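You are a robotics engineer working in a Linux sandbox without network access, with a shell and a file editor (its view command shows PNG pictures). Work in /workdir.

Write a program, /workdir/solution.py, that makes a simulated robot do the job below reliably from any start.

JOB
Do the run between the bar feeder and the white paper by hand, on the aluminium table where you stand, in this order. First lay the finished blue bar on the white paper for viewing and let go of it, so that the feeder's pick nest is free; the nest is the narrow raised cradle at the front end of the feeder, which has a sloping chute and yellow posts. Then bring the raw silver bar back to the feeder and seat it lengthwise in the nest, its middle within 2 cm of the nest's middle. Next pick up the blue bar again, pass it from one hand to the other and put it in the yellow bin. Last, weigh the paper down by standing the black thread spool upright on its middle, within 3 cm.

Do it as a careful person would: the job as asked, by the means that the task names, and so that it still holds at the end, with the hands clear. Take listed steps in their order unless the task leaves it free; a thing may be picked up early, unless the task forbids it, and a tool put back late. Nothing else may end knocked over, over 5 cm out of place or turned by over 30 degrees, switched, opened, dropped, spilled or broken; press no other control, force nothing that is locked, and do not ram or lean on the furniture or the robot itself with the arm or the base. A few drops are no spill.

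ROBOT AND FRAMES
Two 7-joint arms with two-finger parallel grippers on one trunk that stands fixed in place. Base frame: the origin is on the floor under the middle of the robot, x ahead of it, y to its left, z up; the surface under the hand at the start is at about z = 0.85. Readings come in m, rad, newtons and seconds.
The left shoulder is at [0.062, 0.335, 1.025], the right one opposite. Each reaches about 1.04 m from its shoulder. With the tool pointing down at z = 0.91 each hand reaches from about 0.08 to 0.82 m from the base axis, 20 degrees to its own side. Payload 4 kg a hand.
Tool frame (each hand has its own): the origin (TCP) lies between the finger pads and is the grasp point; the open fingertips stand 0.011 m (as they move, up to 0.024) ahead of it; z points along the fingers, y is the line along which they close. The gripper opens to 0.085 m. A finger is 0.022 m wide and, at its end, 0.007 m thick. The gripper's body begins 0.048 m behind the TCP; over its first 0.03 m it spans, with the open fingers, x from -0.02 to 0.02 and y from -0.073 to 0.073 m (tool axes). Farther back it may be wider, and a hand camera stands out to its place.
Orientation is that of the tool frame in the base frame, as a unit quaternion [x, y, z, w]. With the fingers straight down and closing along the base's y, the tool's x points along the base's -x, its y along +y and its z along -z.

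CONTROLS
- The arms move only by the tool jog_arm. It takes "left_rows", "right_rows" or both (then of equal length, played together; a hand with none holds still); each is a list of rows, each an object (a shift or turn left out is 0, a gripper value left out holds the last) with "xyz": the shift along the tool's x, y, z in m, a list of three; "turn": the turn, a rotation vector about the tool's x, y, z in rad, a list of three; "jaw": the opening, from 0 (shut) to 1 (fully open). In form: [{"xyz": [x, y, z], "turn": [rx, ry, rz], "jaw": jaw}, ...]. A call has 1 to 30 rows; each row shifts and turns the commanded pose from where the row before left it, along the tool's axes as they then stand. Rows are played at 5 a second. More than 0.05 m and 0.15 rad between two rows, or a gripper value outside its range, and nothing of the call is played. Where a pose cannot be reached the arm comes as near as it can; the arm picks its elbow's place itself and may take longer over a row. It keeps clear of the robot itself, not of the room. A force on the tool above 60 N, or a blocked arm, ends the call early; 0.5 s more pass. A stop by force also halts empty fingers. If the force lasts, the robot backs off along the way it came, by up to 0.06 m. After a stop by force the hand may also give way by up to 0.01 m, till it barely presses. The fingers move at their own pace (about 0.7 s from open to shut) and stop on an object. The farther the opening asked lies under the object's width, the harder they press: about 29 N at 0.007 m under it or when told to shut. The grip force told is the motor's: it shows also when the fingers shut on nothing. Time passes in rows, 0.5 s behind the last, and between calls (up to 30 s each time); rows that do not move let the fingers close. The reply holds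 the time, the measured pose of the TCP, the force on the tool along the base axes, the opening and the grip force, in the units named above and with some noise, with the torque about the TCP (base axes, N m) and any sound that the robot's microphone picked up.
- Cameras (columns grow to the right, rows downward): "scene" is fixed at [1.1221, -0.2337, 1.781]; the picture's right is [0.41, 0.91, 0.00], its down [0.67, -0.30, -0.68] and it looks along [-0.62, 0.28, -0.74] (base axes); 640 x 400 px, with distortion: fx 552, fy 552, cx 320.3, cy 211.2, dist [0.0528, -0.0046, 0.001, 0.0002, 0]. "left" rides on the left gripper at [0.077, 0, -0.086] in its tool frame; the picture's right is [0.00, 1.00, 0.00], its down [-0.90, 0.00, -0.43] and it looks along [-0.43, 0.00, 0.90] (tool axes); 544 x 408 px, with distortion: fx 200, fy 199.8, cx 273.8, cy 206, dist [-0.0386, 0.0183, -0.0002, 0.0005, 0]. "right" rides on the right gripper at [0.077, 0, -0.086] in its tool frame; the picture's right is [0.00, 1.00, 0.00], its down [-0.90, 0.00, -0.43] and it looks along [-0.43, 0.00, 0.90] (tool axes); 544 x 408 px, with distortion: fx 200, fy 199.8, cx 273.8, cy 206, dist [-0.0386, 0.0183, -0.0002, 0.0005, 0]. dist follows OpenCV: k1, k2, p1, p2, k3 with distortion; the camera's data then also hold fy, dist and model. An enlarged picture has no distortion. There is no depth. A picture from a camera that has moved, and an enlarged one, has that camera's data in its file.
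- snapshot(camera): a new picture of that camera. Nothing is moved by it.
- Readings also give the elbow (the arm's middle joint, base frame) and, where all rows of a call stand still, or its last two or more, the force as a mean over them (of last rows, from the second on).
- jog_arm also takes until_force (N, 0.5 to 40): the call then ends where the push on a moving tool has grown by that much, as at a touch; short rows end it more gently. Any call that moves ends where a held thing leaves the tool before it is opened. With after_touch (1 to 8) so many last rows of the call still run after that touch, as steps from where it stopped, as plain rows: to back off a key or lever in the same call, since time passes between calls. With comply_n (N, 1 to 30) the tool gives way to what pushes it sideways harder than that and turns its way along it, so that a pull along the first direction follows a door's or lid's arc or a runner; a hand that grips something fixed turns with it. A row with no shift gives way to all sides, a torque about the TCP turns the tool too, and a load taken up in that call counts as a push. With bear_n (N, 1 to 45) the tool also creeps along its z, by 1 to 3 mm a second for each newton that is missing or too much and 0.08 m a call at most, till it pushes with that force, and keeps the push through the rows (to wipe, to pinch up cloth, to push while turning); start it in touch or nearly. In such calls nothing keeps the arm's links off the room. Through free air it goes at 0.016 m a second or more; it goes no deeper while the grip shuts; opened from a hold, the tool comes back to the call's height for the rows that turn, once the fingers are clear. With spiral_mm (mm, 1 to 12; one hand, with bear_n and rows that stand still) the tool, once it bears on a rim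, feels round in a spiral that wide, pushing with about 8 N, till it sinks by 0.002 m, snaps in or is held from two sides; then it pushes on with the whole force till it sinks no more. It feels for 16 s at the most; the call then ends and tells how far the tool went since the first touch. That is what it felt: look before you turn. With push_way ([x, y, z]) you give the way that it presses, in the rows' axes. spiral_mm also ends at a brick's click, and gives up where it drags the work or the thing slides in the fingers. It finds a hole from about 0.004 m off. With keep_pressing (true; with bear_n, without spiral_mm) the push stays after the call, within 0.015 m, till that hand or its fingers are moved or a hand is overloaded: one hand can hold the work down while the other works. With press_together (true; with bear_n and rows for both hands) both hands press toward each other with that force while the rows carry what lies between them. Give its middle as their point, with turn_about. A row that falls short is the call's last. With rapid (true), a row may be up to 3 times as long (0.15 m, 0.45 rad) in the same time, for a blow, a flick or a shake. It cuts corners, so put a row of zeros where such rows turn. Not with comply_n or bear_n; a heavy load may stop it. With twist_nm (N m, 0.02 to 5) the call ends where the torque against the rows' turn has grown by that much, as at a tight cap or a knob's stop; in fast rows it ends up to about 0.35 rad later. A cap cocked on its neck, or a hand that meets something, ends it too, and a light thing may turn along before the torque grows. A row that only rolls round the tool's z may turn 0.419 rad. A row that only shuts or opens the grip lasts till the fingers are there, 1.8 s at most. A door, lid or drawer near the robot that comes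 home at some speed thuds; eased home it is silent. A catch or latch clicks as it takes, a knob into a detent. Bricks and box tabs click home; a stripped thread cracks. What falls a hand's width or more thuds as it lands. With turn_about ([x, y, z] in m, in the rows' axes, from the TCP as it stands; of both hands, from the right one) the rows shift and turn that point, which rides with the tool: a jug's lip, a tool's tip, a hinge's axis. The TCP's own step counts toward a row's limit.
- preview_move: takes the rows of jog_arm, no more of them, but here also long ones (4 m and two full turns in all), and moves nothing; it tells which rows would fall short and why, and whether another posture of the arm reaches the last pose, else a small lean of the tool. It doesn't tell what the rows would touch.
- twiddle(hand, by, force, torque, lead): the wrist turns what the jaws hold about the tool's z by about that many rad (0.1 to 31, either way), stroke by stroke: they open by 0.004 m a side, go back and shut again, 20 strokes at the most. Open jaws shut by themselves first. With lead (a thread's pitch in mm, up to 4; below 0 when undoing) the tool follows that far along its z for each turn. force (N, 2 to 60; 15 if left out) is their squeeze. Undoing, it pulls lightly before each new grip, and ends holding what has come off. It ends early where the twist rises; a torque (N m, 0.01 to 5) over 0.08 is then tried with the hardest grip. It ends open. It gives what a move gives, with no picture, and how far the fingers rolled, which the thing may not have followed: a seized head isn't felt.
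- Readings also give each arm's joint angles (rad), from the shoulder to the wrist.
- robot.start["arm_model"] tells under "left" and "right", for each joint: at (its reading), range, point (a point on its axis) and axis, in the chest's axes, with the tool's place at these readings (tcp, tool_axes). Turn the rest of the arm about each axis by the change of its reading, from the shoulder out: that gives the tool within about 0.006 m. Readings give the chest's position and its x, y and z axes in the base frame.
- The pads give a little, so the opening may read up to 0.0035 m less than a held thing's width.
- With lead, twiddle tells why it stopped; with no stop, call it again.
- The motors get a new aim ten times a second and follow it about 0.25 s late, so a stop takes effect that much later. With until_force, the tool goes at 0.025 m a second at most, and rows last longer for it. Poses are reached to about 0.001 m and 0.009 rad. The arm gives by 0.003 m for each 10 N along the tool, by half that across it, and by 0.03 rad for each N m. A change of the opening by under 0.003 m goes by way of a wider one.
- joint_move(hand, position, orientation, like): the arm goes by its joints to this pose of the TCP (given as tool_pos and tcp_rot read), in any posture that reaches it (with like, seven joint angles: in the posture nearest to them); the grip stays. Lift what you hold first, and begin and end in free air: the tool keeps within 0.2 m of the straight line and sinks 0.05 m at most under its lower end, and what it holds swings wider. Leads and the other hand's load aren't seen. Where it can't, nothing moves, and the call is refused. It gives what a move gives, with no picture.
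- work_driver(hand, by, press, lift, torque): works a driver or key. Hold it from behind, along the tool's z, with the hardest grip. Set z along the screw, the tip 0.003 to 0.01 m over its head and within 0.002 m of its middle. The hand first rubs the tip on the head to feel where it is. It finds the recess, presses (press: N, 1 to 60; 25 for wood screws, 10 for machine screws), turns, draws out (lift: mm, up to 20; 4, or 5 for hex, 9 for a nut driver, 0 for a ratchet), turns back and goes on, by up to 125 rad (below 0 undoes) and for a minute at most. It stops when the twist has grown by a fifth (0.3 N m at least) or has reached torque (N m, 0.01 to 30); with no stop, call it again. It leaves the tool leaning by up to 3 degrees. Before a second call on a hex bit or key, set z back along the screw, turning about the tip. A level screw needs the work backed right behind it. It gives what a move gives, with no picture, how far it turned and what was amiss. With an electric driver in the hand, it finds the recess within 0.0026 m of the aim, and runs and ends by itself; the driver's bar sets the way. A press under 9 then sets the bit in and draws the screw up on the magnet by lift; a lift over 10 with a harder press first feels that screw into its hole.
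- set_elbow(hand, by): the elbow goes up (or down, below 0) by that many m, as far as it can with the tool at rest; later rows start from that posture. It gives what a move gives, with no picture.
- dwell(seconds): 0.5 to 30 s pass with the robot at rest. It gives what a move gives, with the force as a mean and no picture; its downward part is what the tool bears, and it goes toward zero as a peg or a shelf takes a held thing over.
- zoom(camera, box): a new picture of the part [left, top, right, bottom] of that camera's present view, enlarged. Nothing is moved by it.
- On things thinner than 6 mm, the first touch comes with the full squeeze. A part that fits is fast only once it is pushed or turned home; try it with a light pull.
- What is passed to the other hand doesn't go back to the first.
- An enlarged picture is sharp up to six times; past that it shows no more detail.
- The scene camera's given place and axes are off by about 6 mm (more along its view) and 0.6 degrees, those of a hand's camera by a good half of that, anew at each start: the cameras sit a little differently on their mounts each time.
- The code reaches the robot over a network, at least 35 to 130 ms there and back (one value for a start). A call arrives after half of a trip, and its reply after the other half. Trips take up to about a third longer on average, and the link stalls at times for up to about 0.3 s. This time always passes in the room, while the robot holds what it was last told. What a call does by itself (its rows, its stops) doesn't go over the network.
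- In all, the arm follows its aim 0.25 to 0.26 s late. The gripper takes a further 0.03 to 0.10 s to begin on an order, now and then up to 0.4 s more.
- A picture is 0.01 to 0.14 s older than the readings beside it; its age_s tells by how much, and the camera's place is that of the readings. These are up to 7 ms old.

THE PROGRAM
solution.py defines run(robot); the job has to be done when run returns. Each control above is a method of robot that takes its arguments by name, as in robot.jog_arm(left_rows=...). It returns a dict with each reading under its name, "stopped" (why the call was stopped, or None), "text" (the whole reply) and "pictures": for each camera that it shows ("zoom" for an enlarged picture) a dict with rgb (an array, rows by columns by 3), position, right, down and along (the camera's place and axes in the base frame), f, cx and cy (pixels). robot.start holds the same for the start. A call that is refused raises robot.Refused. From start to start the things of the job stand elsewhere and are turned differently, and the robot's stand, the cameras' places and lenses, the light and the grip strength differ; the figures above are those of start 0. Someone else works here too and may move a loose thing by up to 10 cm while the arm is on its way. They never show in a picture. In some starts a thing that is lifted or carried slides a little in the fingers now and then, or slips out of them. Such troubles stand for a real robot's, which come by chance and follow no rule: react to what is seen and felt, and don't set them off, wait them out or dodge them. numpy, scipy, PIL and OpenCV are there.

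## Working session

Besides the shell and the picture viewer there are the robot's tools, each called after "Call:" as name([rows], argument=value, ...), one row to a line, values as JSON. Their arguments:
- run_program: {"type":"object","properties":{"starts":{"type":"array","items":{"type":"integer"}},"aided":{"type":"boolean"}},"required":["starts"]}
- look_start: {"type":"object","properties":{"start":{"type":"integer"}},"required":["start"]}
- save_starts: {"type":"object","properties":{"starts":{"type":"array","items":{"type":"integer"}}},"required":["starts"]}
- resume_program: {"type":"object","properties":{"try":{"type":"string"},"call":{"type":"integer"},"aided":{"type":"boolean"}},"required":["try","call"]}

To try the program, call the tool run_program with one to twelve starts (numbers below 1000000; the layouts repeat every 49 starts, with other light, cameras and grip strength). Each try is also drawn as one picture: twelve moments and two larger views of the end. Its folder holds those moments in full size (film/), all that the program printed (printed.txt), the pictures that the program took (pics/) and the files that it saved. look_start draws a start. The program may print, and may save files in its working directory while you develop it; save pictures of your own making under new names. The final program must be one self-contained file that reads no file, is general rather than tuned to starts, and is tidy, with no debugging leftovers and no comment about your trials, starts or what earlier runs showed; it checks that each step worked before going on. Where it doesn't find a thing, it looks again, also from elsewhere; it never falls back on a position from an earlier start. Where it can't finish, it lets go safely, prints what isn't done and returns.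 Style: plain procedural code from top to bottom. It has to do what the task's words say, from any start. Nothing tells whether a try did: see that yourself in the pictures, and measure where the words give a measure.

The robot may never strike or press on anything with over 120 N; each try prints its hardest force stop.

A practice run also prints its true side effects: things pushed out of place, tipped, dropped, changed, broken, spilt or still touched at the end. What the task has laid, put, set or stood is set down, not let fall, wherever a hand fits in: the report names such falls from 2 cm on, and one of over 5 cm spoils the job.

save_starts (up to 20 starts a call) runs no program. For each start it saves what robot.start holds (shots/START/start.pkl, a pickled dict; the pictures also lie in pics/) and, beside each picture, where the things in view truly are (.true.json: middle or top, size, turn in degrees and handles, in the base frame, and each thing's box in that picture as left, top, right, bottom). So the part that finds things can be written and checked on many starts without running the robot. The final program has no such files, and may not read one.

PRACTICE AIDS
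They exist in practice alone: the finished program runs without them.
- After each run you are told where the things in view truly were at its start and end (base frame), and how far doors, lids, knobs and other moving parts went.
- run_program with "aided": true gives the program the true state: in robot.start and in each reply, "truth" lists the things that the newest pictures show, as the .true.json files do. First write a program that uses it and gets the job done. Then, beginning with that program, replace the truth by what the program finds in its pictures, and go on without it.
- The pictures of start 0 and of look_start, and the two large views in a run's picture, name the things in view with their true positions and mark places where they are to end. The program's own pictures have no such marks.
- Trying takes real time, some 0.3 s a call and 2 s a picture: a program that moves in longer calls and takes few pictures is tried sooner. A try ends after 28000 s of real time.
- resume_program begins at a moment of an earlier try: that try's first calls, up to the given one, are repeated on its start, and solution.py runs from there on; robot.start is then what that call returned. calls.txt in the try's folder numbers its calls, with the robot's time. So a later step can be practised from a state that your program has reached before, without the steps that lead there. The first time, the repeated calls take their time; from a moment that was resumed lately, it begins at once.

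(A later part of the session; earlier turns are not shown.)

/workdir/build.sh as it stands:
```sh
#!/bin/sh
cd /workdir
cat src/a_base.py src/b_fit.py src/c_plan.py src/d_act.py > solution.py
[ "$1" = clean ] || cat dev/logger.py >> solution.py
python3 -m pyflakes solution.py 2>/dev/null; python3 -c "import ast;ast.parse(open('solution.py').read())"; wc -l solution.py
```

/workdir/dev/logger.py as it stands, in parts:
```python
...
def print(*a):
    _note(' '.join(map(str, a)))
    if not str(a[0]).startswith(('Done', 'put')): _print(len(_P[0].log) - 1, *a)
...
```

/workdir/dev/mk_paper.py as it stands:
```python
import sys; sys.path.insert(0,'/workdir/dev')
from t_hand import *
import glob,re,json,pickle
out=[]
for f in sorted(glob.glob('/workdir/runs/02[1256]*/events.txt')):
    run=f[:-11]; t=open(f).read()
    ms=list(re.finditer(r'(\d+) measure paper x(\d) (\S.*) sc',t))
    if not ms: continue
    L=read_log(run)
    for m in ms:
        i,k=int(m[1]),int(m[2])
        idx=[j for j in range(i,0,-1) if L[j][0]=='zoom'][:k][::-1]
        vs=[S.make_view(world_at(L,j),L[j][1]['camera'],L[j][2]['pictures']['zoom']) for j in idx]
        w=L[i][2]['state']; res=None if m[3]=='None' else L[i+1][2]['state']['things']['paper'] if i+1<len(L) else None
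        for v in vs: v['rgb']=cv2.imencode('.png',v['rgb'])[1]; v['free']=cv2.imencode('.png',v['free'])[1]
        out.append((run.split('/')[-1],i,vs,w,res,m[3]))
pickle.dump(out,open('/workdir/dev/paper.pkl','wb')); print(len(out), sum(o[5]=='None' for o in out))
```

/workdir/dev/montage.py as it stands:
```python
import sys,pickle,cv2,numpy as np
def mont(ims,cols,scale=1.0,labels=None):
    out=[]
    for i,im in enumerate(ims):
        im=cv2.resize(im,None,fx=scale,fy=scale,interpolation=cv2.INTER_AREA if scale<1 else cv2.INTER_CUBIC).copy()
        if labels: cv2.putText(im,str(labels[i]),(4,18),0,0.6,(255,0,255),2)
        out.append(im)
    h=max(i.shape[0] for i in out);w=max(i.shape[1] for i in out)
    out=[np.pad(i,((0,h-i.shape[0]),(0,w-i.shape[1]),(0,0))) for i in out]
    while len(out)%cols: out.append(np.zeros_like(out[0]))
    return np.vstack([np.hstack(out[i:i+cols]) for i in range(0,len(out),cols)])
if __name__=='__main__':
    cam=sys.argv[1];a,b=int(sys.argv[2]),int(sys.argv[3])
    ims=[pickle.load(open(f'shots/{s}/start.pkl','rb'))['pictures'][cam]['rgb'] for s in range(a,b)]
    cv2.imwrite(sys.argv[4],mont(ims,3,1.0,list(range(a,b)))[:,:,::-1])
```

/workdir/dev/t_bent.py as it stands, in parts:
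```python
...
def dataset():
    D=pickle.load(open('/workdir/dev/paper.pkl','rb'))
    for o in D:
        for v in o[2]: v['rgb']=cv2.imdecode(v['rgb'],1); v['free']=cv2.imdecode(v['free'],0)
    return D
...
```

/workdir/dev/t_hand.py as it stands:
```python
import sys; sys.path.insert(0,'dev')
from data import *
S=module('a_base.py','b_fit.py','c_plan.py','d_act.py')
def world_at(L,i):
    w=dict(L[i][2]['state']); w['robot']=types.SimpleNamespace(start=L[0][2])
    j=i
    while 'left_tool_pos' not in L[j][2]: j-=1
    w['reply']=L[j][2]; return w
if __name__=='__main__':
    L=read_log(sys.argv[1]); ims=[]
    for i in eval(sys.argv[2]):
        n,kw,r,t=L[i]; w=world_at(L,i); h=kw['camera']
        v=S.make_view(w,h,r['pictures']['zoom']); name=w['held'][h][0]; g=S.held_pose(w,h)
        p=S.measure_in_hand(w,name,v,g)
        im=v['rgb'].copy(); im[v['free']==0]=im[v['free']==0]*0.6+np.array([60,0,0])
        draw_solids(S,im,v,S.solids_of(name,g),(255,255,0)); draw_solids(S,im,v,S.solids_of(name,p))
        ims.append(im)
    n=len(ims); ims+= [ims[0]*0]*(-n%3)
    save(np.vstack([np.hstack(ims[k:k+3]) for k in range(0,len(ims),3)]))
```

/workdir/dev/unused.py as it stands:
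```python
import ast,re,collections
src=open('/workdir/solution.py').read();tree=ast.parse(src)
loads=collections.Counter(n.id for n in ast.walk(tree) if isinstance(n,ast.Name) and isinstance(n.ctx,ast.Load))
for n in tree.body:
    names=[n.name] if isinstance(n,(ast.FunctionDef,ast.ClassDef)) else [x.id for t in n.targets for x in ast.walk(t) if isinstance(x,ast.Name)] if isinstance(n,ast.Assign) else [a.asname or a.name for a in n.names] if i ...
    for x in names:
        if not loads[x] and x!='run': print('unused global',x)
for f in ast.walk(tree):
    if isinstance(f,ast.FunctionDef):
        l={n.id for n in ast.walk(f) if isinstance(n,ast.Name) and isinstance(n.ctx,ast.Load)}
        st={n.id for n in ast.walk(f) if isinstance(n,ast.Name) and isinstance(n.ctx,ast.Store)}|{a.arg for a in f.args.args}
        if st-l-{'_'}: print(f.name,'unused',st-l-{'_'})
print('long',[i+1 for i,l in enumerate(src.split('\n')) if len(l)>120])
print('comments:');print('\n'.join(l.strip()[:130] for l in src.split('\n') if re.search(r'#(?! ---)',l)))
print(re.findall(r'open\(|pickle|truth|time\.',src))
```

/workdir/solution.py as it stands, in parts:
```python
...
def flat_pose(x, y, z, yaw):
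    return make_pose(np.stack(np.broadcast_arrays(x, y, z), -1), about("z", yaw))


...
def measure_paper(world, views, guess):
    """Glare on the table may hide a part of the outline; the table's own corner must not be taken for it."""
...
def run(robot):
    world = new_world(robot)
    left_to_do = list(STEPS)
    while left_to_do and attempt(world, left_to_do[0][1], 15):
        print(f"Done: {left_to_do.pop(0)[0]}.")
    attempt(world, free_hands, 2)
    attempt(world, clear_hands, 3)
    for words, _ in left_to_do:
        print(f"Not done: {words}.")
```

View /workdir/runs/029_start111/film.png

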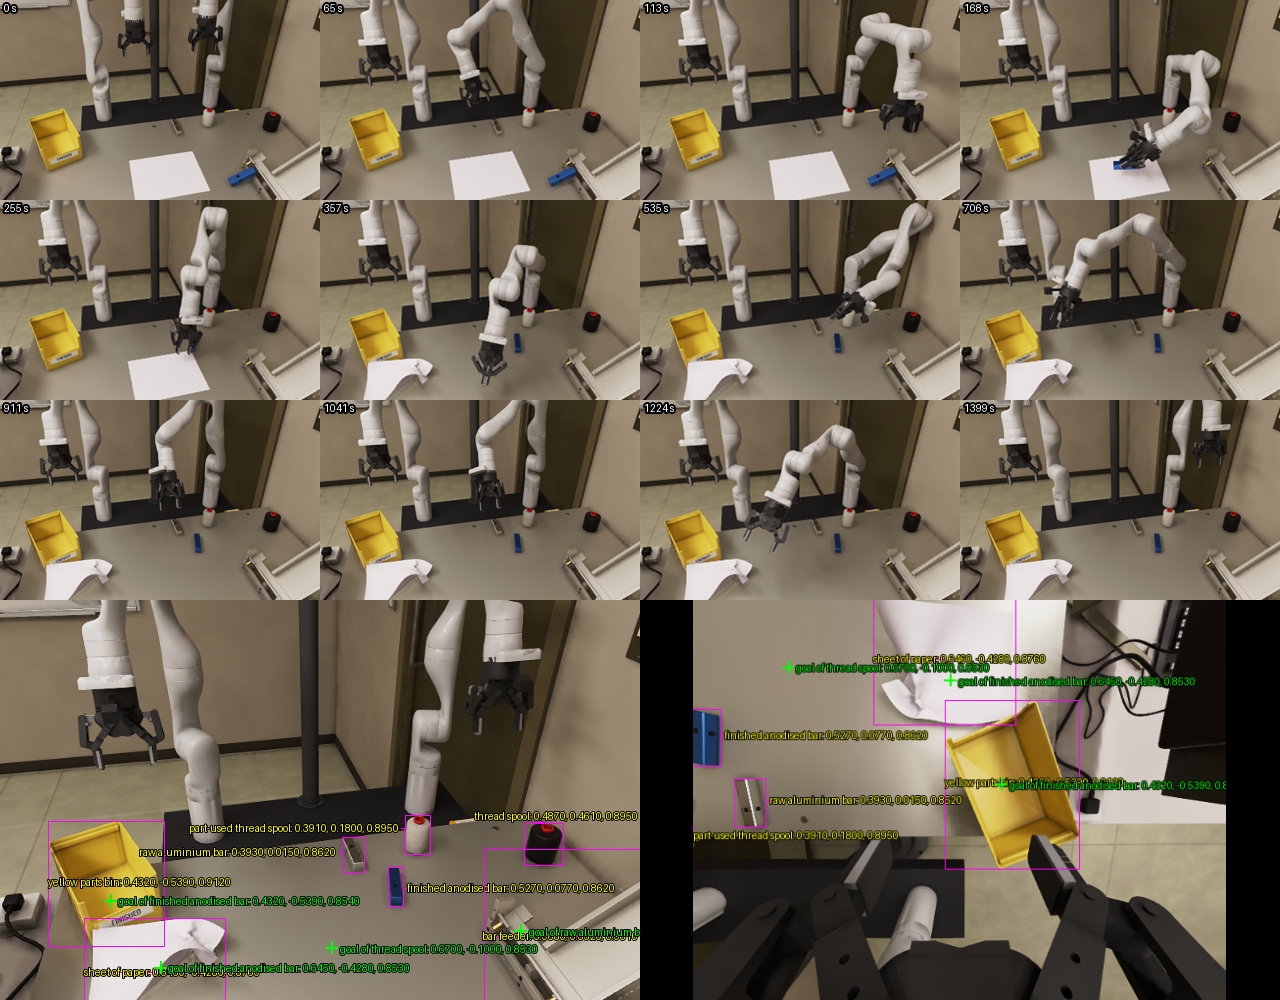

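```bash
cd /workdir && ./build.sh clean && python3 dev/unused.py; awk 'length>120' solution.py; grep -nE "pickle|base64|open\(|truth|_print" solution.py; md5sum solution.py; cp -r src dev/src_bak_030; ls -la dev/paper.pkl; cat > dev/t_bent8.py <<'E'
import sys; sys.path.insert(0,'/workdir/dev')
from t_bent import *
D=dataset(); real=S.fit_thing
for mode in ('normal','edges fail','edges fail, missed'):
    S.fit_thing=real if mode=='normal' else (lambda w,n,v,st,d: (st[0],0.0))
    errs=[]
    for r,i,vs,w,res,txt in D[::5]:
        if res is None: continue
        w=dict(w,missed={'paper'} if 'missed' in mode else set())
        p=S.measure_paper(w,vs,res@S.flat_pose(0.008,-0.006,0.,0.02)); errs.append(-1 if p is None else int(np.linalg.norm((p-res)[:2,3])*1000))
    print(mode,sorted(errs))
E
OMP_NUM_THREADS=1 python3 dev/t_bent8.py
```

```text
1739 solution.py
long []
comments:
PINCH = np.array([0.0, 0.0, 0.014])  # where the fingertips hold a bar, in the tool frame
FULL_SPAN = 0.724  # from shoulder to wrist; any more and the elbow may lock straight
# For each thing to be carried: its width, the openings to take and to leave it with, and how far the empty hand
# and the loaded hand draw away from where it rests.
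# Feeder parts as (x0, x1, y0, y1, z0, z1) from the middle of a seated bar; x runs along the nest.
# The same for the parts that follow the slope: y runs up the chute, z stands out of it.
# The bin, from the middle of its base; its low front is at +x.
# A hand as an obstacle to the other, in its tool frame.
# For each thing: the ways to look at it, from how far, and how much round it to enlarge.
# Lookouts high over the table as (x, y, lean in degrees): two for the first look round, two more for a search.
if place == "nest":  # the chute's wall, uphill, is met sooner than the lip, downhill
[]
552cfe8f13d7c89858f886cf856633e0  solution.pyls: cannot access 'dev/paper.pkl': No such file or directory
Traceback (most recent call last):
  File "/workdir/dev/t_bent8.py", line 3, in <module>
    D=dataset(); real=S.fit_thing
  File "/workdir/dev/t_bent.py", line 11, in dataset
    D=pickle.load(open('/workdir/dev/paper.pkl','rb'))
                  ~~~~^^^^^^^^^^^^^^^^^^^^^^^^^^^^^^^
FileNotFoundError: [Errno 2] No such file or directory: '/workdir/dev/paper.pkl'
```

```bash
cd /workdir && ls runs/*/log.pkl 2>/dev/null | wc -l; ls runs/02[1256]*/log.pkl 2>/dev/null | wc -l; ls shots/0; sed -i "s#^    if not ms: continue#    if not ms or not glob.glob(run+'/log.pkl'): continue#" dev/mk_paper.py && OMP_NUM_THREADS=1 python3 dev/mk_paper.py && OMP_NUM_THREADS=1 python3 dev/t_bent8.py
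```

```text
124
48
pics
start.pkl
226 1
normal [0, 0, 0, 0, 0, 0, 0, 0, 0, 0, 0, 0, 0, 0, 0, 0, 0, 0, 0, 0, 0, 0, 0, 0, 0, 0, 0, 0, 0, 0, 0, 0, 0, 0, 0, 0, 0, 0, 0, 0, 0, 0, 0, 0, 0]
edges fail [-1, -1, -1, -1, -1, -1, -1, -1, -1, -1, -1, -1, -1, -1, -1, -1, -1, -1, -1, -1, -1, -1, -1, -1, -1, -1, -1, -1, -1, -1, -1, -1, -1, -1, -1, -1, -1, -1, -1, -1, -1, -1, -1, -1, -1]
edges fail, missed [-1, -1, -1, -1, 0, 0, 0, 0, 0, 0, 0, 0, 0, 0, 0, 0, 0, 0, 0, 0, 0, 0, 0, 0, 1, 1, 1, 2, 2, 2, 3, 3, 4, 4, 4, 5, 5, 6, 6, 7, 10, 10, 11, 11, 15]
```

Call:
run_program(starts=[116,117,118,119,120,121,123,124,125,126,127,160])

```text
start 116: the program ran to its end; ended at 412 s after 200 calls; force stops 0; side effects: none; picture: runs/030_start116/film.png
truly, at the start (base frame, m): finished anodised bar middle [0.761, 0.237, 0.926], turned -90.0 degrees; sheet of paper middle [0.668, -0.098, 0.85]; raw aluminium bar middle [0.486, 0.031, 0.862], turned -90.0 degrees; bar feeder middle [0.968, 0.332, 0.981], turned -90.0 degrees; done bin top [0.63, -0.44, 0.854], turned 67.0 degrees; thread spool middle [0.656, 0.22, 0.895], turned -84.0 degrees; part-used thread spool middle [0.392, 0.18, 0.895], turned -90.0 degrees
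truly, at the end (base frame, m): finished anodised bar middle [0.623, -0.452, 0.866], turned -126.0 degrees; sheet of paper middle [0.668, -0.1, 0.85]; raw aluminium bar middle [0.765, 0.237, 0.926], turned -90.0 degrees; bar feeder middle [0.968, 0.332, 0.981], turned -90.0 degrees; done bin top [0.63, -0.44, 0.854], turned 67.0 degrees; thread spool middle [0.67, -0.1, 0.895], turned -142.0 degrees; part-used thread spool middle [0.392, 0.18, 0.895], turned -90.0 degrees; yellow parts bin middle [0.63, -0.44, 0.912], turned 67.0 degrees; computer plug middle [0.38, -0.75, 0.838], turned -90.0 degrees
truly, parts that move: feeder ram slides from 0 (shut) to 124 (open) mm: 0 at the start, 0 to 0 on the way, 0 at the end; main switch turns from 0 (shut) to 90 (open) degrees: 90 at the start, 90 to 90 on the way, 90 at the end
Done: find the things on the table.
Done: lay the blue bar on the paper.
Done: seat the raw bar in the nest.
Trouble: the blue bar has slid in the fingers.
Trouble: the blue bar slipped out of the right hand.
Done: pass the blue bar to the other hand and put it in the bin.
Done: stand the black spool on the paper.

start 117: the program ran to its end; ended at 406 s after 211 calls; force stops 0; side effects: none; picture: runs/030_start117/film.png
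truly, at the start (base frame, m): finished anodised bar middle [0.832, 0.277, 0.934], turned -96.0 degrees; sheet of paper middle [0.668, -0.048, 0.85]; raw aluminium bar middle [0.548, 0.175, 0.862], turned -90.0 degrees; bar feeder middle [0.968, 0.382, 0.981], turned -90.0 degrees; done bin top [0.625, -0.431, 0.854], turned 34.0 degrees; thread spool middle [0.598, 0.415, 0.895], turned -77.0 degrees; part-used thread spool middle [0.372, 0.23, 0.895], turned -90.0 degrees
truly, at the end (base frame, m): finished anodised bar middle [0.626, -0.434, 0.866], turned 90.0 degrees; sheet of paper middle [0.67, -0.048, 0.85]; raw aluminium bar middle [0.764, 0.287, 0.926], turned 90.0 degrees; bar feeder middle [0.968, 0.382, 0.981], turned -90.0 degrees; done bin top [0.625, -0.431, 0.854], turned 34.0 degrees; thread spool middle [0.669, -0.046, 0.895], turned -96.0 degrees; part-used thread spool middle [0.372, 0.23, 0.895], turned -90.0 degrees; yellow parts bin middle [0.625, -0.431, 0.912], turned 34.0 degrees; computer plug middle [0.38, -0.7, 0.838], turned -90.0 degrees
truly, parts that move: feeder ram slides from 0 (shut) to 124 (open) mm: 0 at the start, 0 to 0 on the way, 0 at the end; escape key slides from 0 (shut) to 3 (open) mm: -0 at the start, -0 to -0 on the way, -0 at the end
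Done: find the things on the table.
Trouble: the blue bar slipped out of the left hand.
Done: lay the blue bar on the paper.
Trouble: the raw bar slipped out of the left hand.
Done: seat the raw bar in the nest.
Done: pass the blue bar to the other hand and put it in the bin.
Done: stand the black spool on the paper.

start 118: the program ran to its end; ended at 453 s after 235 calls; force stops 0; side effects: none; picture: runs/030_start118/film.png
truly, at the start (base frame, m): finished anodised bar middle [0.787, 0.128, 0.862], turned -51.0 degrees; sheet of paper middle [0.668, -0.098, 0.85]; raw aluminium bar middle [0.635, 0.069, 0.862], turned -90.0 degrees; bar feeder middle [0.968, 0.332, 0.981], turned -90.0 degrees; done bin top [0.431, -0.26, 0.854], turned 161.0 degrees; thread spool middle [0.535, 0.297, 0.895], turned 37.0 degrees; part-used thread spool middle [0.44, 0.18, 0.895], turned -90.0 degrees; yellow parts bin middle [0.431, -0.26, 0.912], turned 161.0 degrees
truly, at the end (base frame, m): finished anodised bar middle [0.442, -0.262, 0.866], turned -59.0 degrees; sheet of paper middle [0.659, -0.096, 0.85]; raw aluminium bar middle [0.768, 0.237, 0.926], turned -90.0 degrees; bar feeder middle [0.968, 0.332, 0.981], turned -90.0 degrees; done bin top [0.431, -0.26, 0.854], turned 161.0 degrees; thread spool middle [0.66, -0.102, 0.895], turned -79.0 degrees; part-used thread spool middle [0.44, 0.18, 0.895], turned -90.0 degrees; yellow parts bin middle [0.431, -0.26, 0.912], turned 161.0 degrees; computer plug middle [0.38, -0.75, 0.838], turned -90.0 degrees
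truly, parts that move: feeder ram slides from 0 (shut) to 124 (open) mm: 0 at the start, 0 to 0 on the way, 0 at the end; main switch turns from 0 (shut) to 90 (open) degrees: 90 at the start, 90 to 90 on the way, 90 at the end
Done: find the things on the table.
Trouble: the paper can't be found.
Done: lay the blue bar on the paper.
Done: seat the raw bar in the nest.
Done: pass the blue bar to the other hand and put it in the bin.
Done: stand the black spool on the paper.

start 119: the program ran to its end; ended at 302 s after 150 calls; force stops 0; side effects: none; picture: runs/030_start119/film.png
truly, at the start (base frame, m): finished anodised bar middle [0.791, 0.116, 0.862], turned -64.0 degrees; sheet of paper middle [0.668, -0.148, 0.85]; raw aluminium bar middle [0.497, 0.055, 0.862], turned -90.0 degrees; bar feeder middle [0.968, 0.282, 0.981], turned -90.0 degrees; done bin top [0.421, -0.315, 0.854], turned 21.0 degrees; thread spool middle [0.408, 0.227, 0.895], turned 30.0 degrees; part-used thread spool middle [0.346, 0.13, 0.895], turned -90.0 degrees; yellow parts bin middle [0.421, -0.315, 0.912], turned 21.0 degrees
truly, at the end (base frame, m): finished anodised bar middle [0.432, -0.311, 0.866], turned -141.0 degrees; sheet of paper middle [0.665, -0.144, 0.85]; raw aluminium bar middle [0.768, 0.187, 0.926], turned -90.0 degrees; bar feeder middle [0.968, 0.282, 0.981], turned -90.0 degrees; done bin top [0.421, -0.315, 0.854], turned 21.0 degrees; thread spool middle [0.669, -0.148, 0.895], turned -70.0 degrees; yellow parts bin middle [0.421, -0.315, 0.912], turned 21.0 degrees; part-used thread spool middle [0.346, 0.13, 0.895], turned -90.0 degrees
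truly, parts that move: feeder ram slides from 0 (shut) to 124 (open) mm: 0 at the start, 0 to 0 on the way, 0 at the end; main switch turns from 0 (shut) to 90 (open) degrees: 90 at the start, 90 to 90 on the way, 90 at the end
Done: find the things on the table.
Done: lay the blue bar on the paper.
Done: seat the raw bar in the nest.
Done: pass the blue bar to the other hand and put it in the bin.
Done: stand the black spool on the paper.

start 120: the program ran to its end; ended at 1118 s after 727 calls; force stops 0; side effects: none; picture: runs/030_start120/film.png
truly, at the start (base frame, m): finished anodised bar middle [0.783, 0.25, 0.935], turned -135.0 degrees; sheet of paper middle [0.668, -0.098, 0.85]; raw aluminium bar middle [0.47, 0.095, 0.862], turned -90.0 degrees; bar feeder middle [0.968, 0.332, 0.981], turned -90.0 degrees; done bin top [0.534, -0.377, 0.854], turned -115.0 degrees; thread spool middle [0.461, 0.369, 0.895], turned 147.0 degrees; part-used thread spool middle [0.42, 0.21, 0.895], turned -90.0 degrees
truly, at the end (base frame, m): finished anodised bar middle [0.67, -0.094, 0.863], turned -171.0 degrees; sheet of paper middle [0.668, -0.099, 0.85]; raw aluminium bar middle [0.626, 0.137, 0.862], turned -110.0 degrees; bar feeder middle [0.968, 0.332, 0.981], turned -90.0 degrees; done bin top [0.534, -0.377, 0.854], turned -115.0 degrees; thread spool middle [0.461, 0.369, 0.895], turned 147.0 degrees; part-used thread spool middle [0.42, 0.21, 0.895], turned -90.0 degrees; yellow parts bin middle [0.534, -0.377, 0.912], turned -115.0 degrees
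truly, parts that move: feeder ram slides from 0 (shut) to 124 (open) mm: 0 at the start, 0 to 0 on the way, 0 at the end; main switch turns from 0 (shut) to 90 (open) degrees: 90 at the start, 90 to 90 on the way, 90 at the end
Done: find the things on the table.
Trouble: the paper can't be found.
Done: lay the blue bar on the paper.
Trouble: the raw bar doesn't come to rest at the nest.
Trouble: the raw bar doesn't come to rest at the nest.
Trouble: the raw bar doesn't come to rest at the nest.
Trouble: the raw bar doesn't come to rest at the nest.
Trouble: the raw bar doesn't come to rest at the nest.
Trouble: the raw bar doesn't come to rest at the nest.
Trouble: the raw bar doesn't come to rest at the nest.
Trouble: the raw bar doesn't come to rest at the nest.
Trouble: the raw bar doesn't come to rest at the nest.
Trouble: the raw bar doesn't come to rest at the nest.
Trouble: the raw bar doesn't come to rest at the nest.
Trouble: the raw bar doesn't come to rest at the nest.
Trouble: the raw bar doesn't come to rest at the nest.
Trouble: the raw bar doesn't come to rest at the nest.
Trouble: the raw bar doesn't come to rest at the nest.
Not done: seat the raw bar in the nest.
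Not done: pass the blue bar to the other hand and put it in the bin.
Not done: stand the black spool on the paper.

start 121: the program ran to its end; ended at 328 s after 158 calls; force stops 0; side effects: none; picture: runs/030_start121/film.png
truly, at the start (base frame, m): finished anodised bar middle [0.811, 0.16, 0.862], turned 57.0 degrees; sheet of paper middle [0.668, -0.098, 0.85]; raw aluminium bar middle [0.587, 0.06, 0.862], turned -90.0 degrees; bar feeder middle [0.968, 0.332, 0.981], turned -90.0 degrees; done bin top [0.406, -0.343, 0.854], turned -32.0 degrees; thread spool middle [0.568, 0.203, 0.895], turned -31.0 degrees; part-used thread spool middle [0.38, 0.18, 0.895], turned -90.0 degrees; yellow parts bin middle [0.406, -0.343, 0.912], turned -32.0 degrees
truly, at the end (base frame, m): finished anodised bar middle [0.421, -0.351, 0.866], turned 88.0 degrees; sheet of paper middle [0.669, -0.099, 0.85]; raw aluminium bar middle [0.768, 0.237, 0.926], turned -90.0 degrees; bar feeder middle [0.968, 0.332, 0.981], turned -90.0 degrees; done bin top [0.406, -0.343, 0.854], turned -32.0 degrees; thread spool middle [0.67, -0.096, 0.895], turned -151.0 degrees; yellow parts bin middle [0.406, -0.343, 0.912], turned -32.0 degrees; part-used thread spool middle [0.38, 0.18, 0.895], turned -90.0 degrees
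truly, parts that move: feeder ram slides from 0 (shut) to 124 (open) mm: 0 at the start, 0 to 0 on the way, 0 at the end; main switch turns from 0 (shut) to 90 (open) degrees: 90 at the start, 90 to 90 on the way, 90 at the end
Done: find the things on the table.
Trouble: the blue bar has been moved.
Done: lay the blue bar on the paper.
Done: seat the raw bar in the nest.
Done: pass the blue bar to the other hand and put it in the bin.
Done: stand the black spool on the paper.

start 123: the program ran to its end; ended at 384 s after 197 calls; force stops 0; side effects: none; picture: runs/030_start123/film.png
truly, at the start (base frame, m): finished anodised bar middle [0.777, 0.136, 0.862], turned -59.0 degrees; sheet of paper middle [0.668, -0.098, 0.85]; raw aluminium bar middle [0.456, 0.107, 0.862], turned -90.0 degrees; bar feeder middle [0.968, 0.332, 0.981], turned -90.0 degrees; done bin top [0.457, -0.403, 0.854], turned -117.0 degrees; thread spool middle [0.495, 0.29, 0.895], turned 68.0 degrees; part-used thread spool middle [0.37, 0.18, 0.895], turned -90.0 degrees; yellow parts bin middle [0.457, -0.403, 0.912], turned -117.0 degrees
truly, at the end (base frame, m): finished anodised bar middle [0.461, -0.397, 0.866], turned 113.0 degrees; sheet of paper middle [0.665, -0.095, 0.85]; raw aluminium bar middle [0.768, 0.237, 0.926], turned -90.0 degrees; bar feeder middle [0.968, 0.332, 0.981], turned -90.0 degrees; done bin top [0.457, -0.403, 0.854], turned -117.0 degrees; thread spool middle [0.667, -0.096, 0.895], turned -77.0 degrees; yellow parts bin middle [0.457, -0.403, 0.912], turned -117.0 degrees; part-used thread spool middle [0.37, 0.18, 0.895], turned -90.0 degrees
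truly, parts that move: feeder ram slides from 0 (shut) to 124 (open) mm: 0 at the start, 0 to 0 on the way, 0 at the end; main switch turns from 0 (shut) to 90 (open) degrees: 90 at the start, 90 to 90 on the way, 90 at the end
Done: find the things on the table.
Trouble: the blue bar slipped out of the left hand.
Done: lay the blue bar on the paper.
Done: seat the raw bar in the nest.
Trouble: the blue bar slipped out of the right hand.
Done: pass the blue bar to the other hand and put it in the bin.
Done: stand the black spool on the paper.

start 124: the program ran to its end; ended at 381 s after 194 calls; force stops 0; side effects: none; picture: runs/030_start124/film.png
truly, at the start (base frame, m): finished anodised bar middle [0.815, 0.181, 0.862], turned 79.0 degrees; sheet of paper middle [0.668, -0.098, 0.85]; raw aluminium bar middle [0.629, 0.076, 0.862], turned -90.0 degrees; bar feeder middle [0.968, 0.332, 0.981], turned -90.0 degrees; done bin top [0.417, -0.475, 0.854], turned -139.0 degrees; thread spool middle [0.416, 0.387, 0.895], turned -153.0 degrees; part-used thread spool middle [0.373, 0.18, 0.895], turned -90.0 degrees
truly, at the end (base frame, m): finished anodised bar middle [0.406, -0.483, 0.866], turned -142.0 degrees; sheet of paper middle [0.637, -0.095, 0.85]; raw aluminium bar middle [0.765, 0.237, 0.926], turned 90.0 degrees; bar feeder middle [0.968, 0.332, 0.981], turned -90.0 degrees; done bin top [0.417, -0.475, 0.854], turned -139.0 degrees; thread spool middle [0.648, -0.09, 0.895], turned 38.0 degrees; yellow parts bin middle [0.417, -0.475, 0.912], turned -139.0 degrees; part-used thread spool middle [0.373, 0.18, 0.895], turned -90.0 degrees
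truly, parts that move: feeder ram slides from 0 (shut) to 124 (open) mm: 0 at the start, 0 to 0 on the way, 0 at the end; main switch turns from 0 (shut) to 90 (open) degrees: 90 at the start, 90 to 90 on the way, 90 at the end
Done: find the things on the table.
Done: lay the blue bar on the paper.
Trouble: the raw bar slipped out of the left hand.
Done: seat the raw bar in the nest.
Done: pass the blue bar to the other hand and put it in the bin.
Trouble: the black spool slipped out of the left hand.
Done: stand the black spool on the paper.

start 125: the program ran to its end; ended at 334 s after 166 calls; force stops 0; side effects: none; picture: runs/030_start125/film.png
truly, at the start (base frame, m): finished anodised bar middle [0.782, 0.135, 0.862], turned -16.0 degrees; sheet of paper middle [0.668, -0.098, 0.85]; raw aluminium bar middle [0.365, 0.089, 0.862], turned -90.0 degrees; bar feeder middle [0.968, 0.332, 0.981], turned -90.0 degrees; done bin top [0.682, -0.533, 0.854], turned 59.0 degrees; thread spool middle [0.638, 0.247, 0.895], turned -54.0 degrees; part-used thread spool middle [0.371, 0.18, 0.895], turned -90.0 degrees
truly, at the end (base frame, m): finished anodised bar middle [0.667, -0.533, 0.866], turned 178.0 degrees; sheet of paper middle [0.667, -0.097, 0.85]; raw aluminium bar middle [0.768, 0.237, 0.926], turned -90.0 degrees; bar feeder middle [0.968, 0.332, 0.981], turned -90.0 degrees; done bin top [0.682, -0.533, 0.854], turned 59.0 degrees; thread spool middle [0.666, -0.097, 0.895], turned -142.0 degrees; part-used thread spool middle [0.371, 0.18, 0.895], turned -90.0 degrees; yellow parts bin middle [0.682, -0.533, 0.912], turned 59.0 degrees
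truly, parts that move: feeder ram slides from 0 (shut) to 124 (open) mm: 0 at the start, 0 to 0 on the way, 0 at the end; main switch turns from 0 (shut) to 90 (open) degrees: 90 at the start, 90 to 90 on the way, 90 at the end; escape key slides from 0 (shut) to 3 (open) mm: -0 at the start, -0 to -0 on the way, -0 at the end; f-one key slides from 0 (shut) to 3 (open) mm: -0 at the start, -0 to -0 on the way, -0 at the end
Done: find the things on the table.
Done: lay the blue bar on the paper.
Done: seat the raw bar in the nest.
Done: pass the blue bar to the other hand and put it in the bin.
Done: stand the black spool on the paper.

start 126: the program ran to its end; ended at 317 s after 155 calls; force stops 0; side effects: none; picture: runs/030_start126/film.png
truly, at the start (base frame, m): finished anodised bar middle [0.839, 0.203, 0.862], turned -104.0 degrees; sheet of paper middle [0.668, -0.048, 0.85]; raw aluminium bar middle [0.352, 0.089, 0.862], turned -90.0 degrees; bar feeder middle [0.968, 0.382, 0.981], turned -90.0 degrees; done bin top [0.594, -0.347, 0.854], turned 109.0 degrees; thread spool middle [0.545, 0.283, 0.895], turned -32.0 degrees; part-used thread spool middle [0.42, 0.255, 0.895], turned -90.0 degrees
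truly, at the end (base frame, m): finished anodised bar middle [0.593, -0.348, 0.866], turned 169.0 degrees; sheet of paper middle [0.667, -0.047, 0.85]; raw aluminium bar middle [0.769, 0.287, 0.926], turned -90.0 degrees; bar feeder middle [0.968, 0.382, 0.981], turned -90.0 degrees; done bin top [0.594, -0.347, 0.854], turned 109.0 degrees; thread spool middle [0.671, -0.04, 0.895], turned -136.0 degrees; part-used thread spool middle [0.42, 0.255, 0.895], turned -90.0 degrees; yellow parts bin middle [0.594, -0.347, 0.912], turned 109.0 degrees; computer plug middle [0.38, -0.7, 0.838], turned -90.0 degrees
truly, parts that move: feeder ram slides from 0 (shut) to 124 (open) mm: 0 at the start, 0 to 0 on the way, 0 at the end
Done: find the things on the table.
Done: lay the blue bar on the paper.
Done: seat the raw bar in the nest.
Done: pass the blue bar to the other hand and put it in the bin.
Done: stand the black spool on the paper.

start 127: the program ran to its end; ended at 304 s after 149 calls; force stops 0; side effects: none; picture: runs/030_start127/film.png
truly, at the start (base frame, m): finished anodised bar middle [0.761, 0.187, 0.926], turned -90.0 degrees; sheet of paper middle [0.668, -0.148, 0.85]; raw aluminium bar middle [0.37, 0.009, 0.862], turned -90.0 degrees; bar feeder middle [0.968, 0.282, 0.981], turned -90.0 degrees; done bin top [0.478, -0.501, 0.854], turned -144.0 degrees; thread spool middle [0.504, 0.395, 0.895], turned -146.0 degrees; part-used thread spool middle [0.36, 0.13, 0.895], turned -90.0 degrees
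truly, at the end (base frame, m): finished anodised bar middle [0.482, -0.497, 0.866], turned -39.0 degrees; sheet of paper middle [0.667, -0.149, 0.85]; raw aluminium bar middle [0.763, 0.187, 0.926], turned -90.0 degrees; bar feeder middle [0.968, 0.282, 0.981], turned -90.0 degrees; done bin top [0.478, -0.501, 0.854], turned -144.0 degrees; thread spool middle [0.666, -0.15, 0.895], turned 83.0 degrees; yellow parts bin middle [0.478, -0.501, 0.912], turned -144.0 degrees; part-used thread spool middle [0.36, 0.13, 0.895], turned -90.0 degrees
truly, parts that move: feeder ram slides from 0 (shut) to 124 (open) mm: 0 at the start, 0 to 0 on the way, 0 at the end
Done: find the things on the table.
Done: lay the blue bar on the paper.
Done: seat the raw bar in the nest.
Done: pass the blue bar to the other hand and put it in the bin.
Done: stand the black spool on the paper.

start 160: the program ran to its end; ended at 455 s after 232 calls; force stops 0; side effects: none; picture: runs/030_start160/film.png
truly, at the start (base frame, m): finished anodised bar middle [0.765, 0.169, 0.884], turned 0.0 degrees; sheet of paper middle [0.668, -0.098, 0.85]; raw aluminium bar middle [0.393, 0.015, 0.862], turned -90.0 degrees; bar feeder middle [0.968, 0.332, 0.981], turned -90.0 degrees; done bin top [0.421, -0.529, 0.854], turned 110.0 degrees; thread spool middle [0.487, 0.461, 0.895], turned 27.0 degrees; part-used thread spool middle [0.391, 0.18, 0.895], turned -90.0 degrees
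truly, at the end (base frame, m): finished anodised bar middle [0.424, -0.539, 0.866], turned 59.0 degrees; sheet of paper middle [0.668, -0.097, 0.85]; raw aluminium bar middle [0.765, 0.237, 0.926], turned 90.0 degrees; bar feeder middle [0.968, 0.332, 0.981], turned -90.0 degrees; done bin top [0.421, -0.529, 0.854], turned 110.0 degrees; thread spool middle [0.67, -0.101, 0.895], turned -103.0 degrees; yellow parts bin middle [0.421, -0.529, 0.912], turned 110.0 degrees; part-used thread spool middle [0.391, 0.18, 0.895], turned -89.0 degrees
truly, parts that move: feeder ram slides from 0 (shut) to 124 (open) mm: 0 at the start, 0 to 0 on the way, 0 at the end; main switch turns from 0 (shut) to 90 (open) degrees: 90 at the start, 90 to 90 on the way, 90 at the end
Done: find the things on the table.
Done: lay the blue bar on the paper.
Trouble: the raw bar slipped out of the left hand.
Done: seat the raw bar in the nest.
Trouble: the blue bar has slid in the fingers.
Trouble: the blue bar slipped out of the right hand.
Done: pass the blue bar to the other hand and put it in the bin.
Done: stand the black spool on the paper.
```

View /workdir/runs/030_start120/film.png

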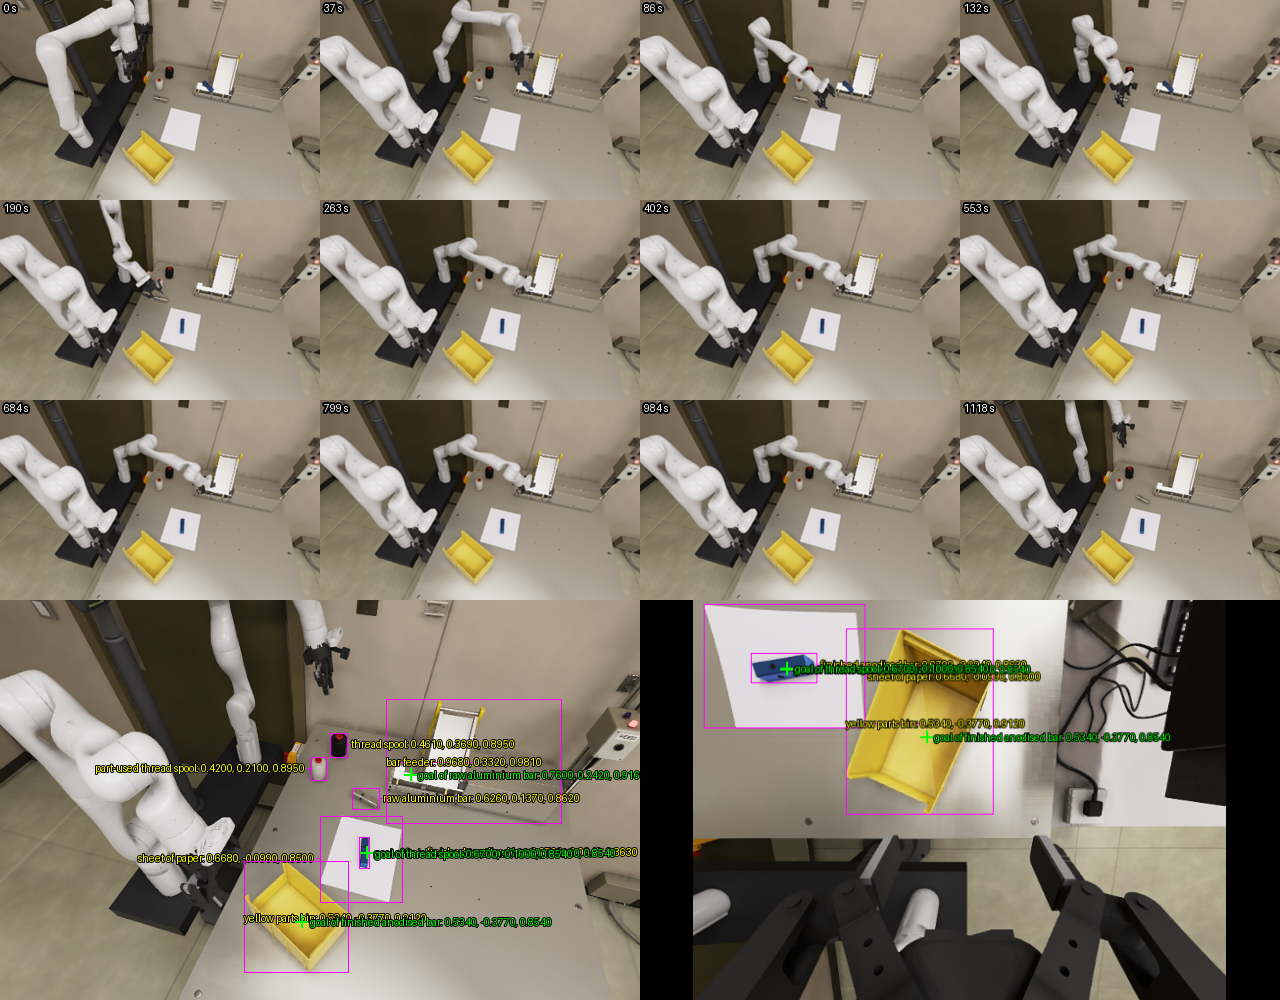

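```bash
cd /workdir && mkdir -p dev/keep && cp -r runs/030_start120/pics dev/keep/p120 && cp -r runs/030_start118/pics dev/keep/p118 && cp -r runs/030_start124/pics dev/keep/p124; cat > dev/sheet.py <<'E'
import sys,glob;sys.path.insert(0,'/workdir/dev')
from montage import mont
import cv2
d,a,b,cols,w=sys.argv[1],int(sys.argv[2]),int(sys.argv[3]),int(sys.argv[4]),int(sys.argv[5])
fs=sorted(glob.glob(d+'/*.png'),key=lambda f:int(f.split('/')[-1].split('_')[0]))
fs=[f for f in fs if a<=int(f.split('/')[-1].split('_')[0])<=b]
cv2.imwrite('/workdir/dev/v.png',mont([cv2.resize(cv2.imread(f),(w,w*3//4),interpolation=cv2.INTER_AREA) for f in fs],cols,1.0,[f.split('/')[-1][:-4] for f in fs]))
print(len(fs))
E
ls dev/keep/p120/*.png | wc -l; python3 dev/sheet.py dev/keep/p120 1 175 8 230
```

```text
148
58
```

View /workdir/dev/v.png

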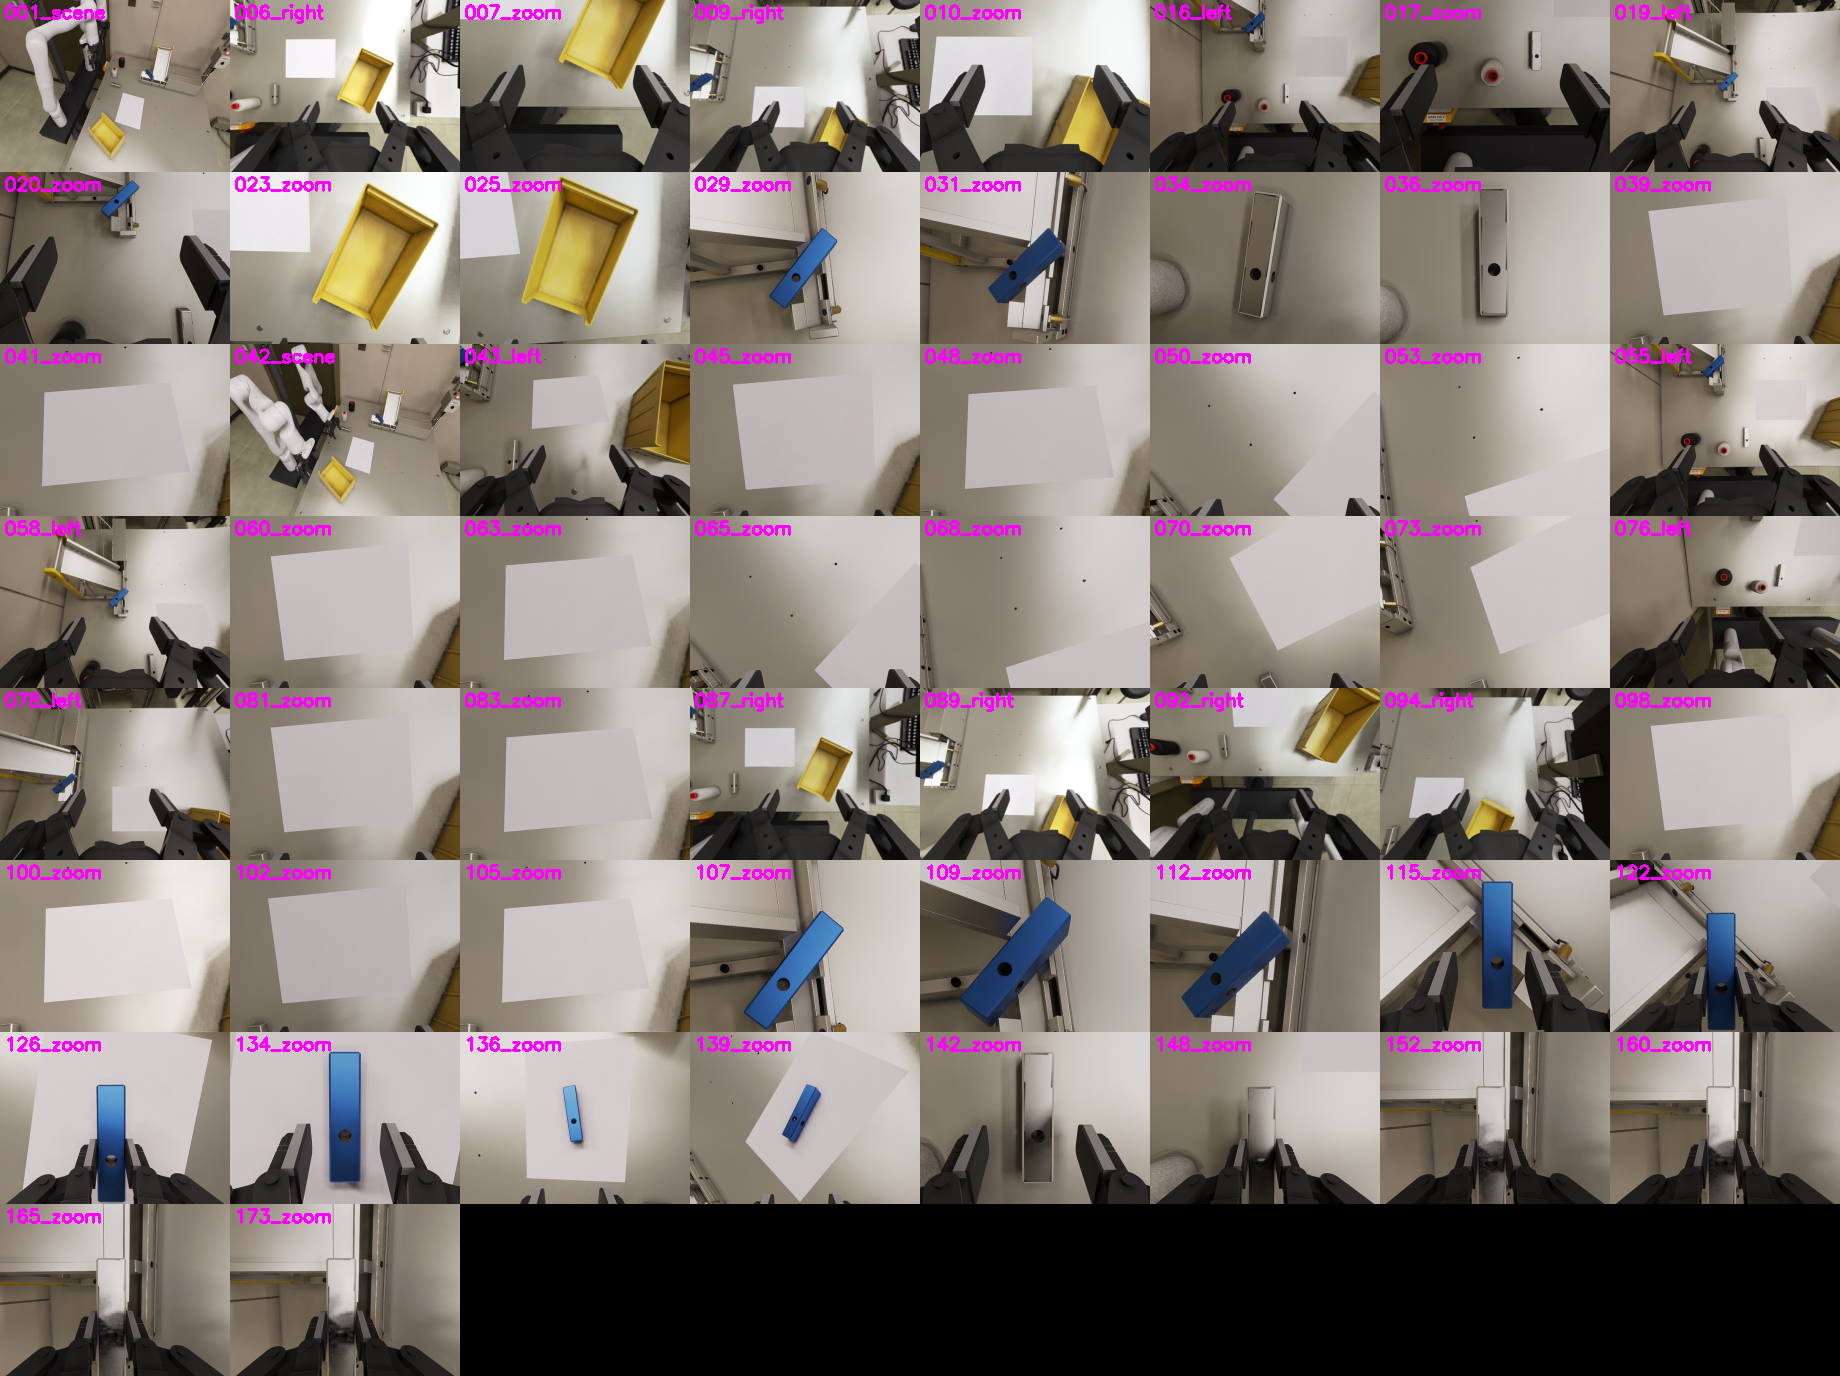

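```bash
cd /workdir && cp solution.py dev/solution_030.py && ./build.sh && sed -i 's/attempt(world, left_to_do\[0\]\[1\], 15)/attempt(world, left_to_do[0][1], 2)/; s/left_to_do = list(STEPS)/left_to_do = list(STEPS[:3])/' solution.py && grep -n "left_to_do" solution.py
```

```text
1810 solution.py
1733:    left_to_do = list(STEPS[:3])
1734:    while left_to_do and attempt(world, left_to_do[0][1], 2):
1735:        print(f"Done: {left_to_do.pop(0)[0]}.")
1738:    for words, _ in left_to_do:
```

Call:
run_program(starts=[118,120], aided=true)

```text
start 118: the program ran to its end; ended at 240 s after 138 calls; force stops 0; side effects: none; picture: runs/031_start118/film.png
truly, at the start (base frame, m): finished anodised bar middle [0.787, 0.128, 0.862], turned -51.0 degrees; sheet of paper middle [0.668, -0.098, 0.85]; raw aluminium bar middle [0.635, 0.069, 0.862], turned -90.0 degrees; bar feeder middle [0.968, 0.332, 0.981], turned -90.0 degrees; done bin top [0.431, -0.26, 0.854], turned 161.0 degrees; thread spool middle [0.535, 0.297, 0.895], turned 37.0 degrees; part-used thread spool middle [0.44, 0.18, 0.895], turned -90.0 degrees; yellow parts bin middle [0.431, -0.26, 0.912], turned 161.0 degrees
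truly, at the end (base frame, m): finished anodised bar middle [0.664, -0.098, 0.863], turned 36.0 degrees; sheet of paper middle [0.669, -0.098, 0.85]; raw aluminium bar middle [0.766, 0.237, 0.926], turned -90.0 degrees; bar feeder middle [0.968, 0.332, 0.981], turned -90.0 degrees; done bin top [0.431, -0.26, 0.854], turned 161.0 degrees; thread spool middle [0.535, 0.297, 0.895], turned 37.0 degrees; part-used thread spool middle [0.44, 0.18, 0.895], turned -90.0 degrees; yellow parts bin middle [0.431, -0.26, 0.912], turned 161.0 degrees
truly, parts that move: feeder ram slides from 0 (shut) to 124 (open) mm: 0 at the start, 0 to 0 on the way, 0 at the end
84 Trouble: the paper can't be found.
real 476 s, calls 139, robot time 240

start 120: the program ran to its end; ended at 194 s after 114 calls; force stops 0; side effects: none; picture: runs/031_start120/film.png
truly, at the start (base frame, m): finished anodised bar middle [0.783, 0.25, 0.935], turned -135.0 degrees; sheet of paper middle [0.668, -0.098, 0.85]; raw aluminium bar middle [0.47, 0.095, 0.862], turned -90.0 degrees; bar feeder middle [0.968, 0.332, 0.981], turned -90.0 degrees; done bin top [0.534, -0.377, 0.854], turned -115.0 degrees; thread spool middle [0.461, 0.369, 0.895], turned 147.0 degrees; part-used thread spool middle [0.42, 0.21, 0.895], turned -90.0 degrees
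truly, at the end (base frame, m): finished anodised bar middle [0.688, 0.031, 0.863], turned 94.0 degrees; sheet of paper middle [0.672, -0.111, 0.85]; raw aluminium bar middle [0.47, 0.095, 0.862], turned -90.0 degrees; bar feeder middle [0.968, 0.332, 0.981], turned -90.0 degrees; done bin top [0.534, -0.377, 0.854], turned -115.0 degrees; thread spool middle [0.461, 0.369, 0.895], turned 147.0 degrees; part-used thread spool middle [0.42, 0.21, 0.895], turned -90.0 degrees; yellow parts bin middle [0.534, -0.377, 0.912], turned -115.0 degrees; computer plug middle [0.38, -0.75, 0.838], turned -90.0 degrees
truly, parts that move: feeder ram slides from 0 (shut) to 124 (open) mm: 0 at the start, 0 to 0 on the way, 0 at the end; main switch turns from 0 (shut) to 90 (open) degrees: 90 at the start, 90 to 90 on the way, 90 at the end
86 Trouble: the paper can't be found.
113 Trouble: the blue bar slipped out of the left hand.
114 Not done: lay the blue bar on the paper.
114 Not done: seat the raw bar in the nest.
real 354 s, calls 115, robot time 194
```

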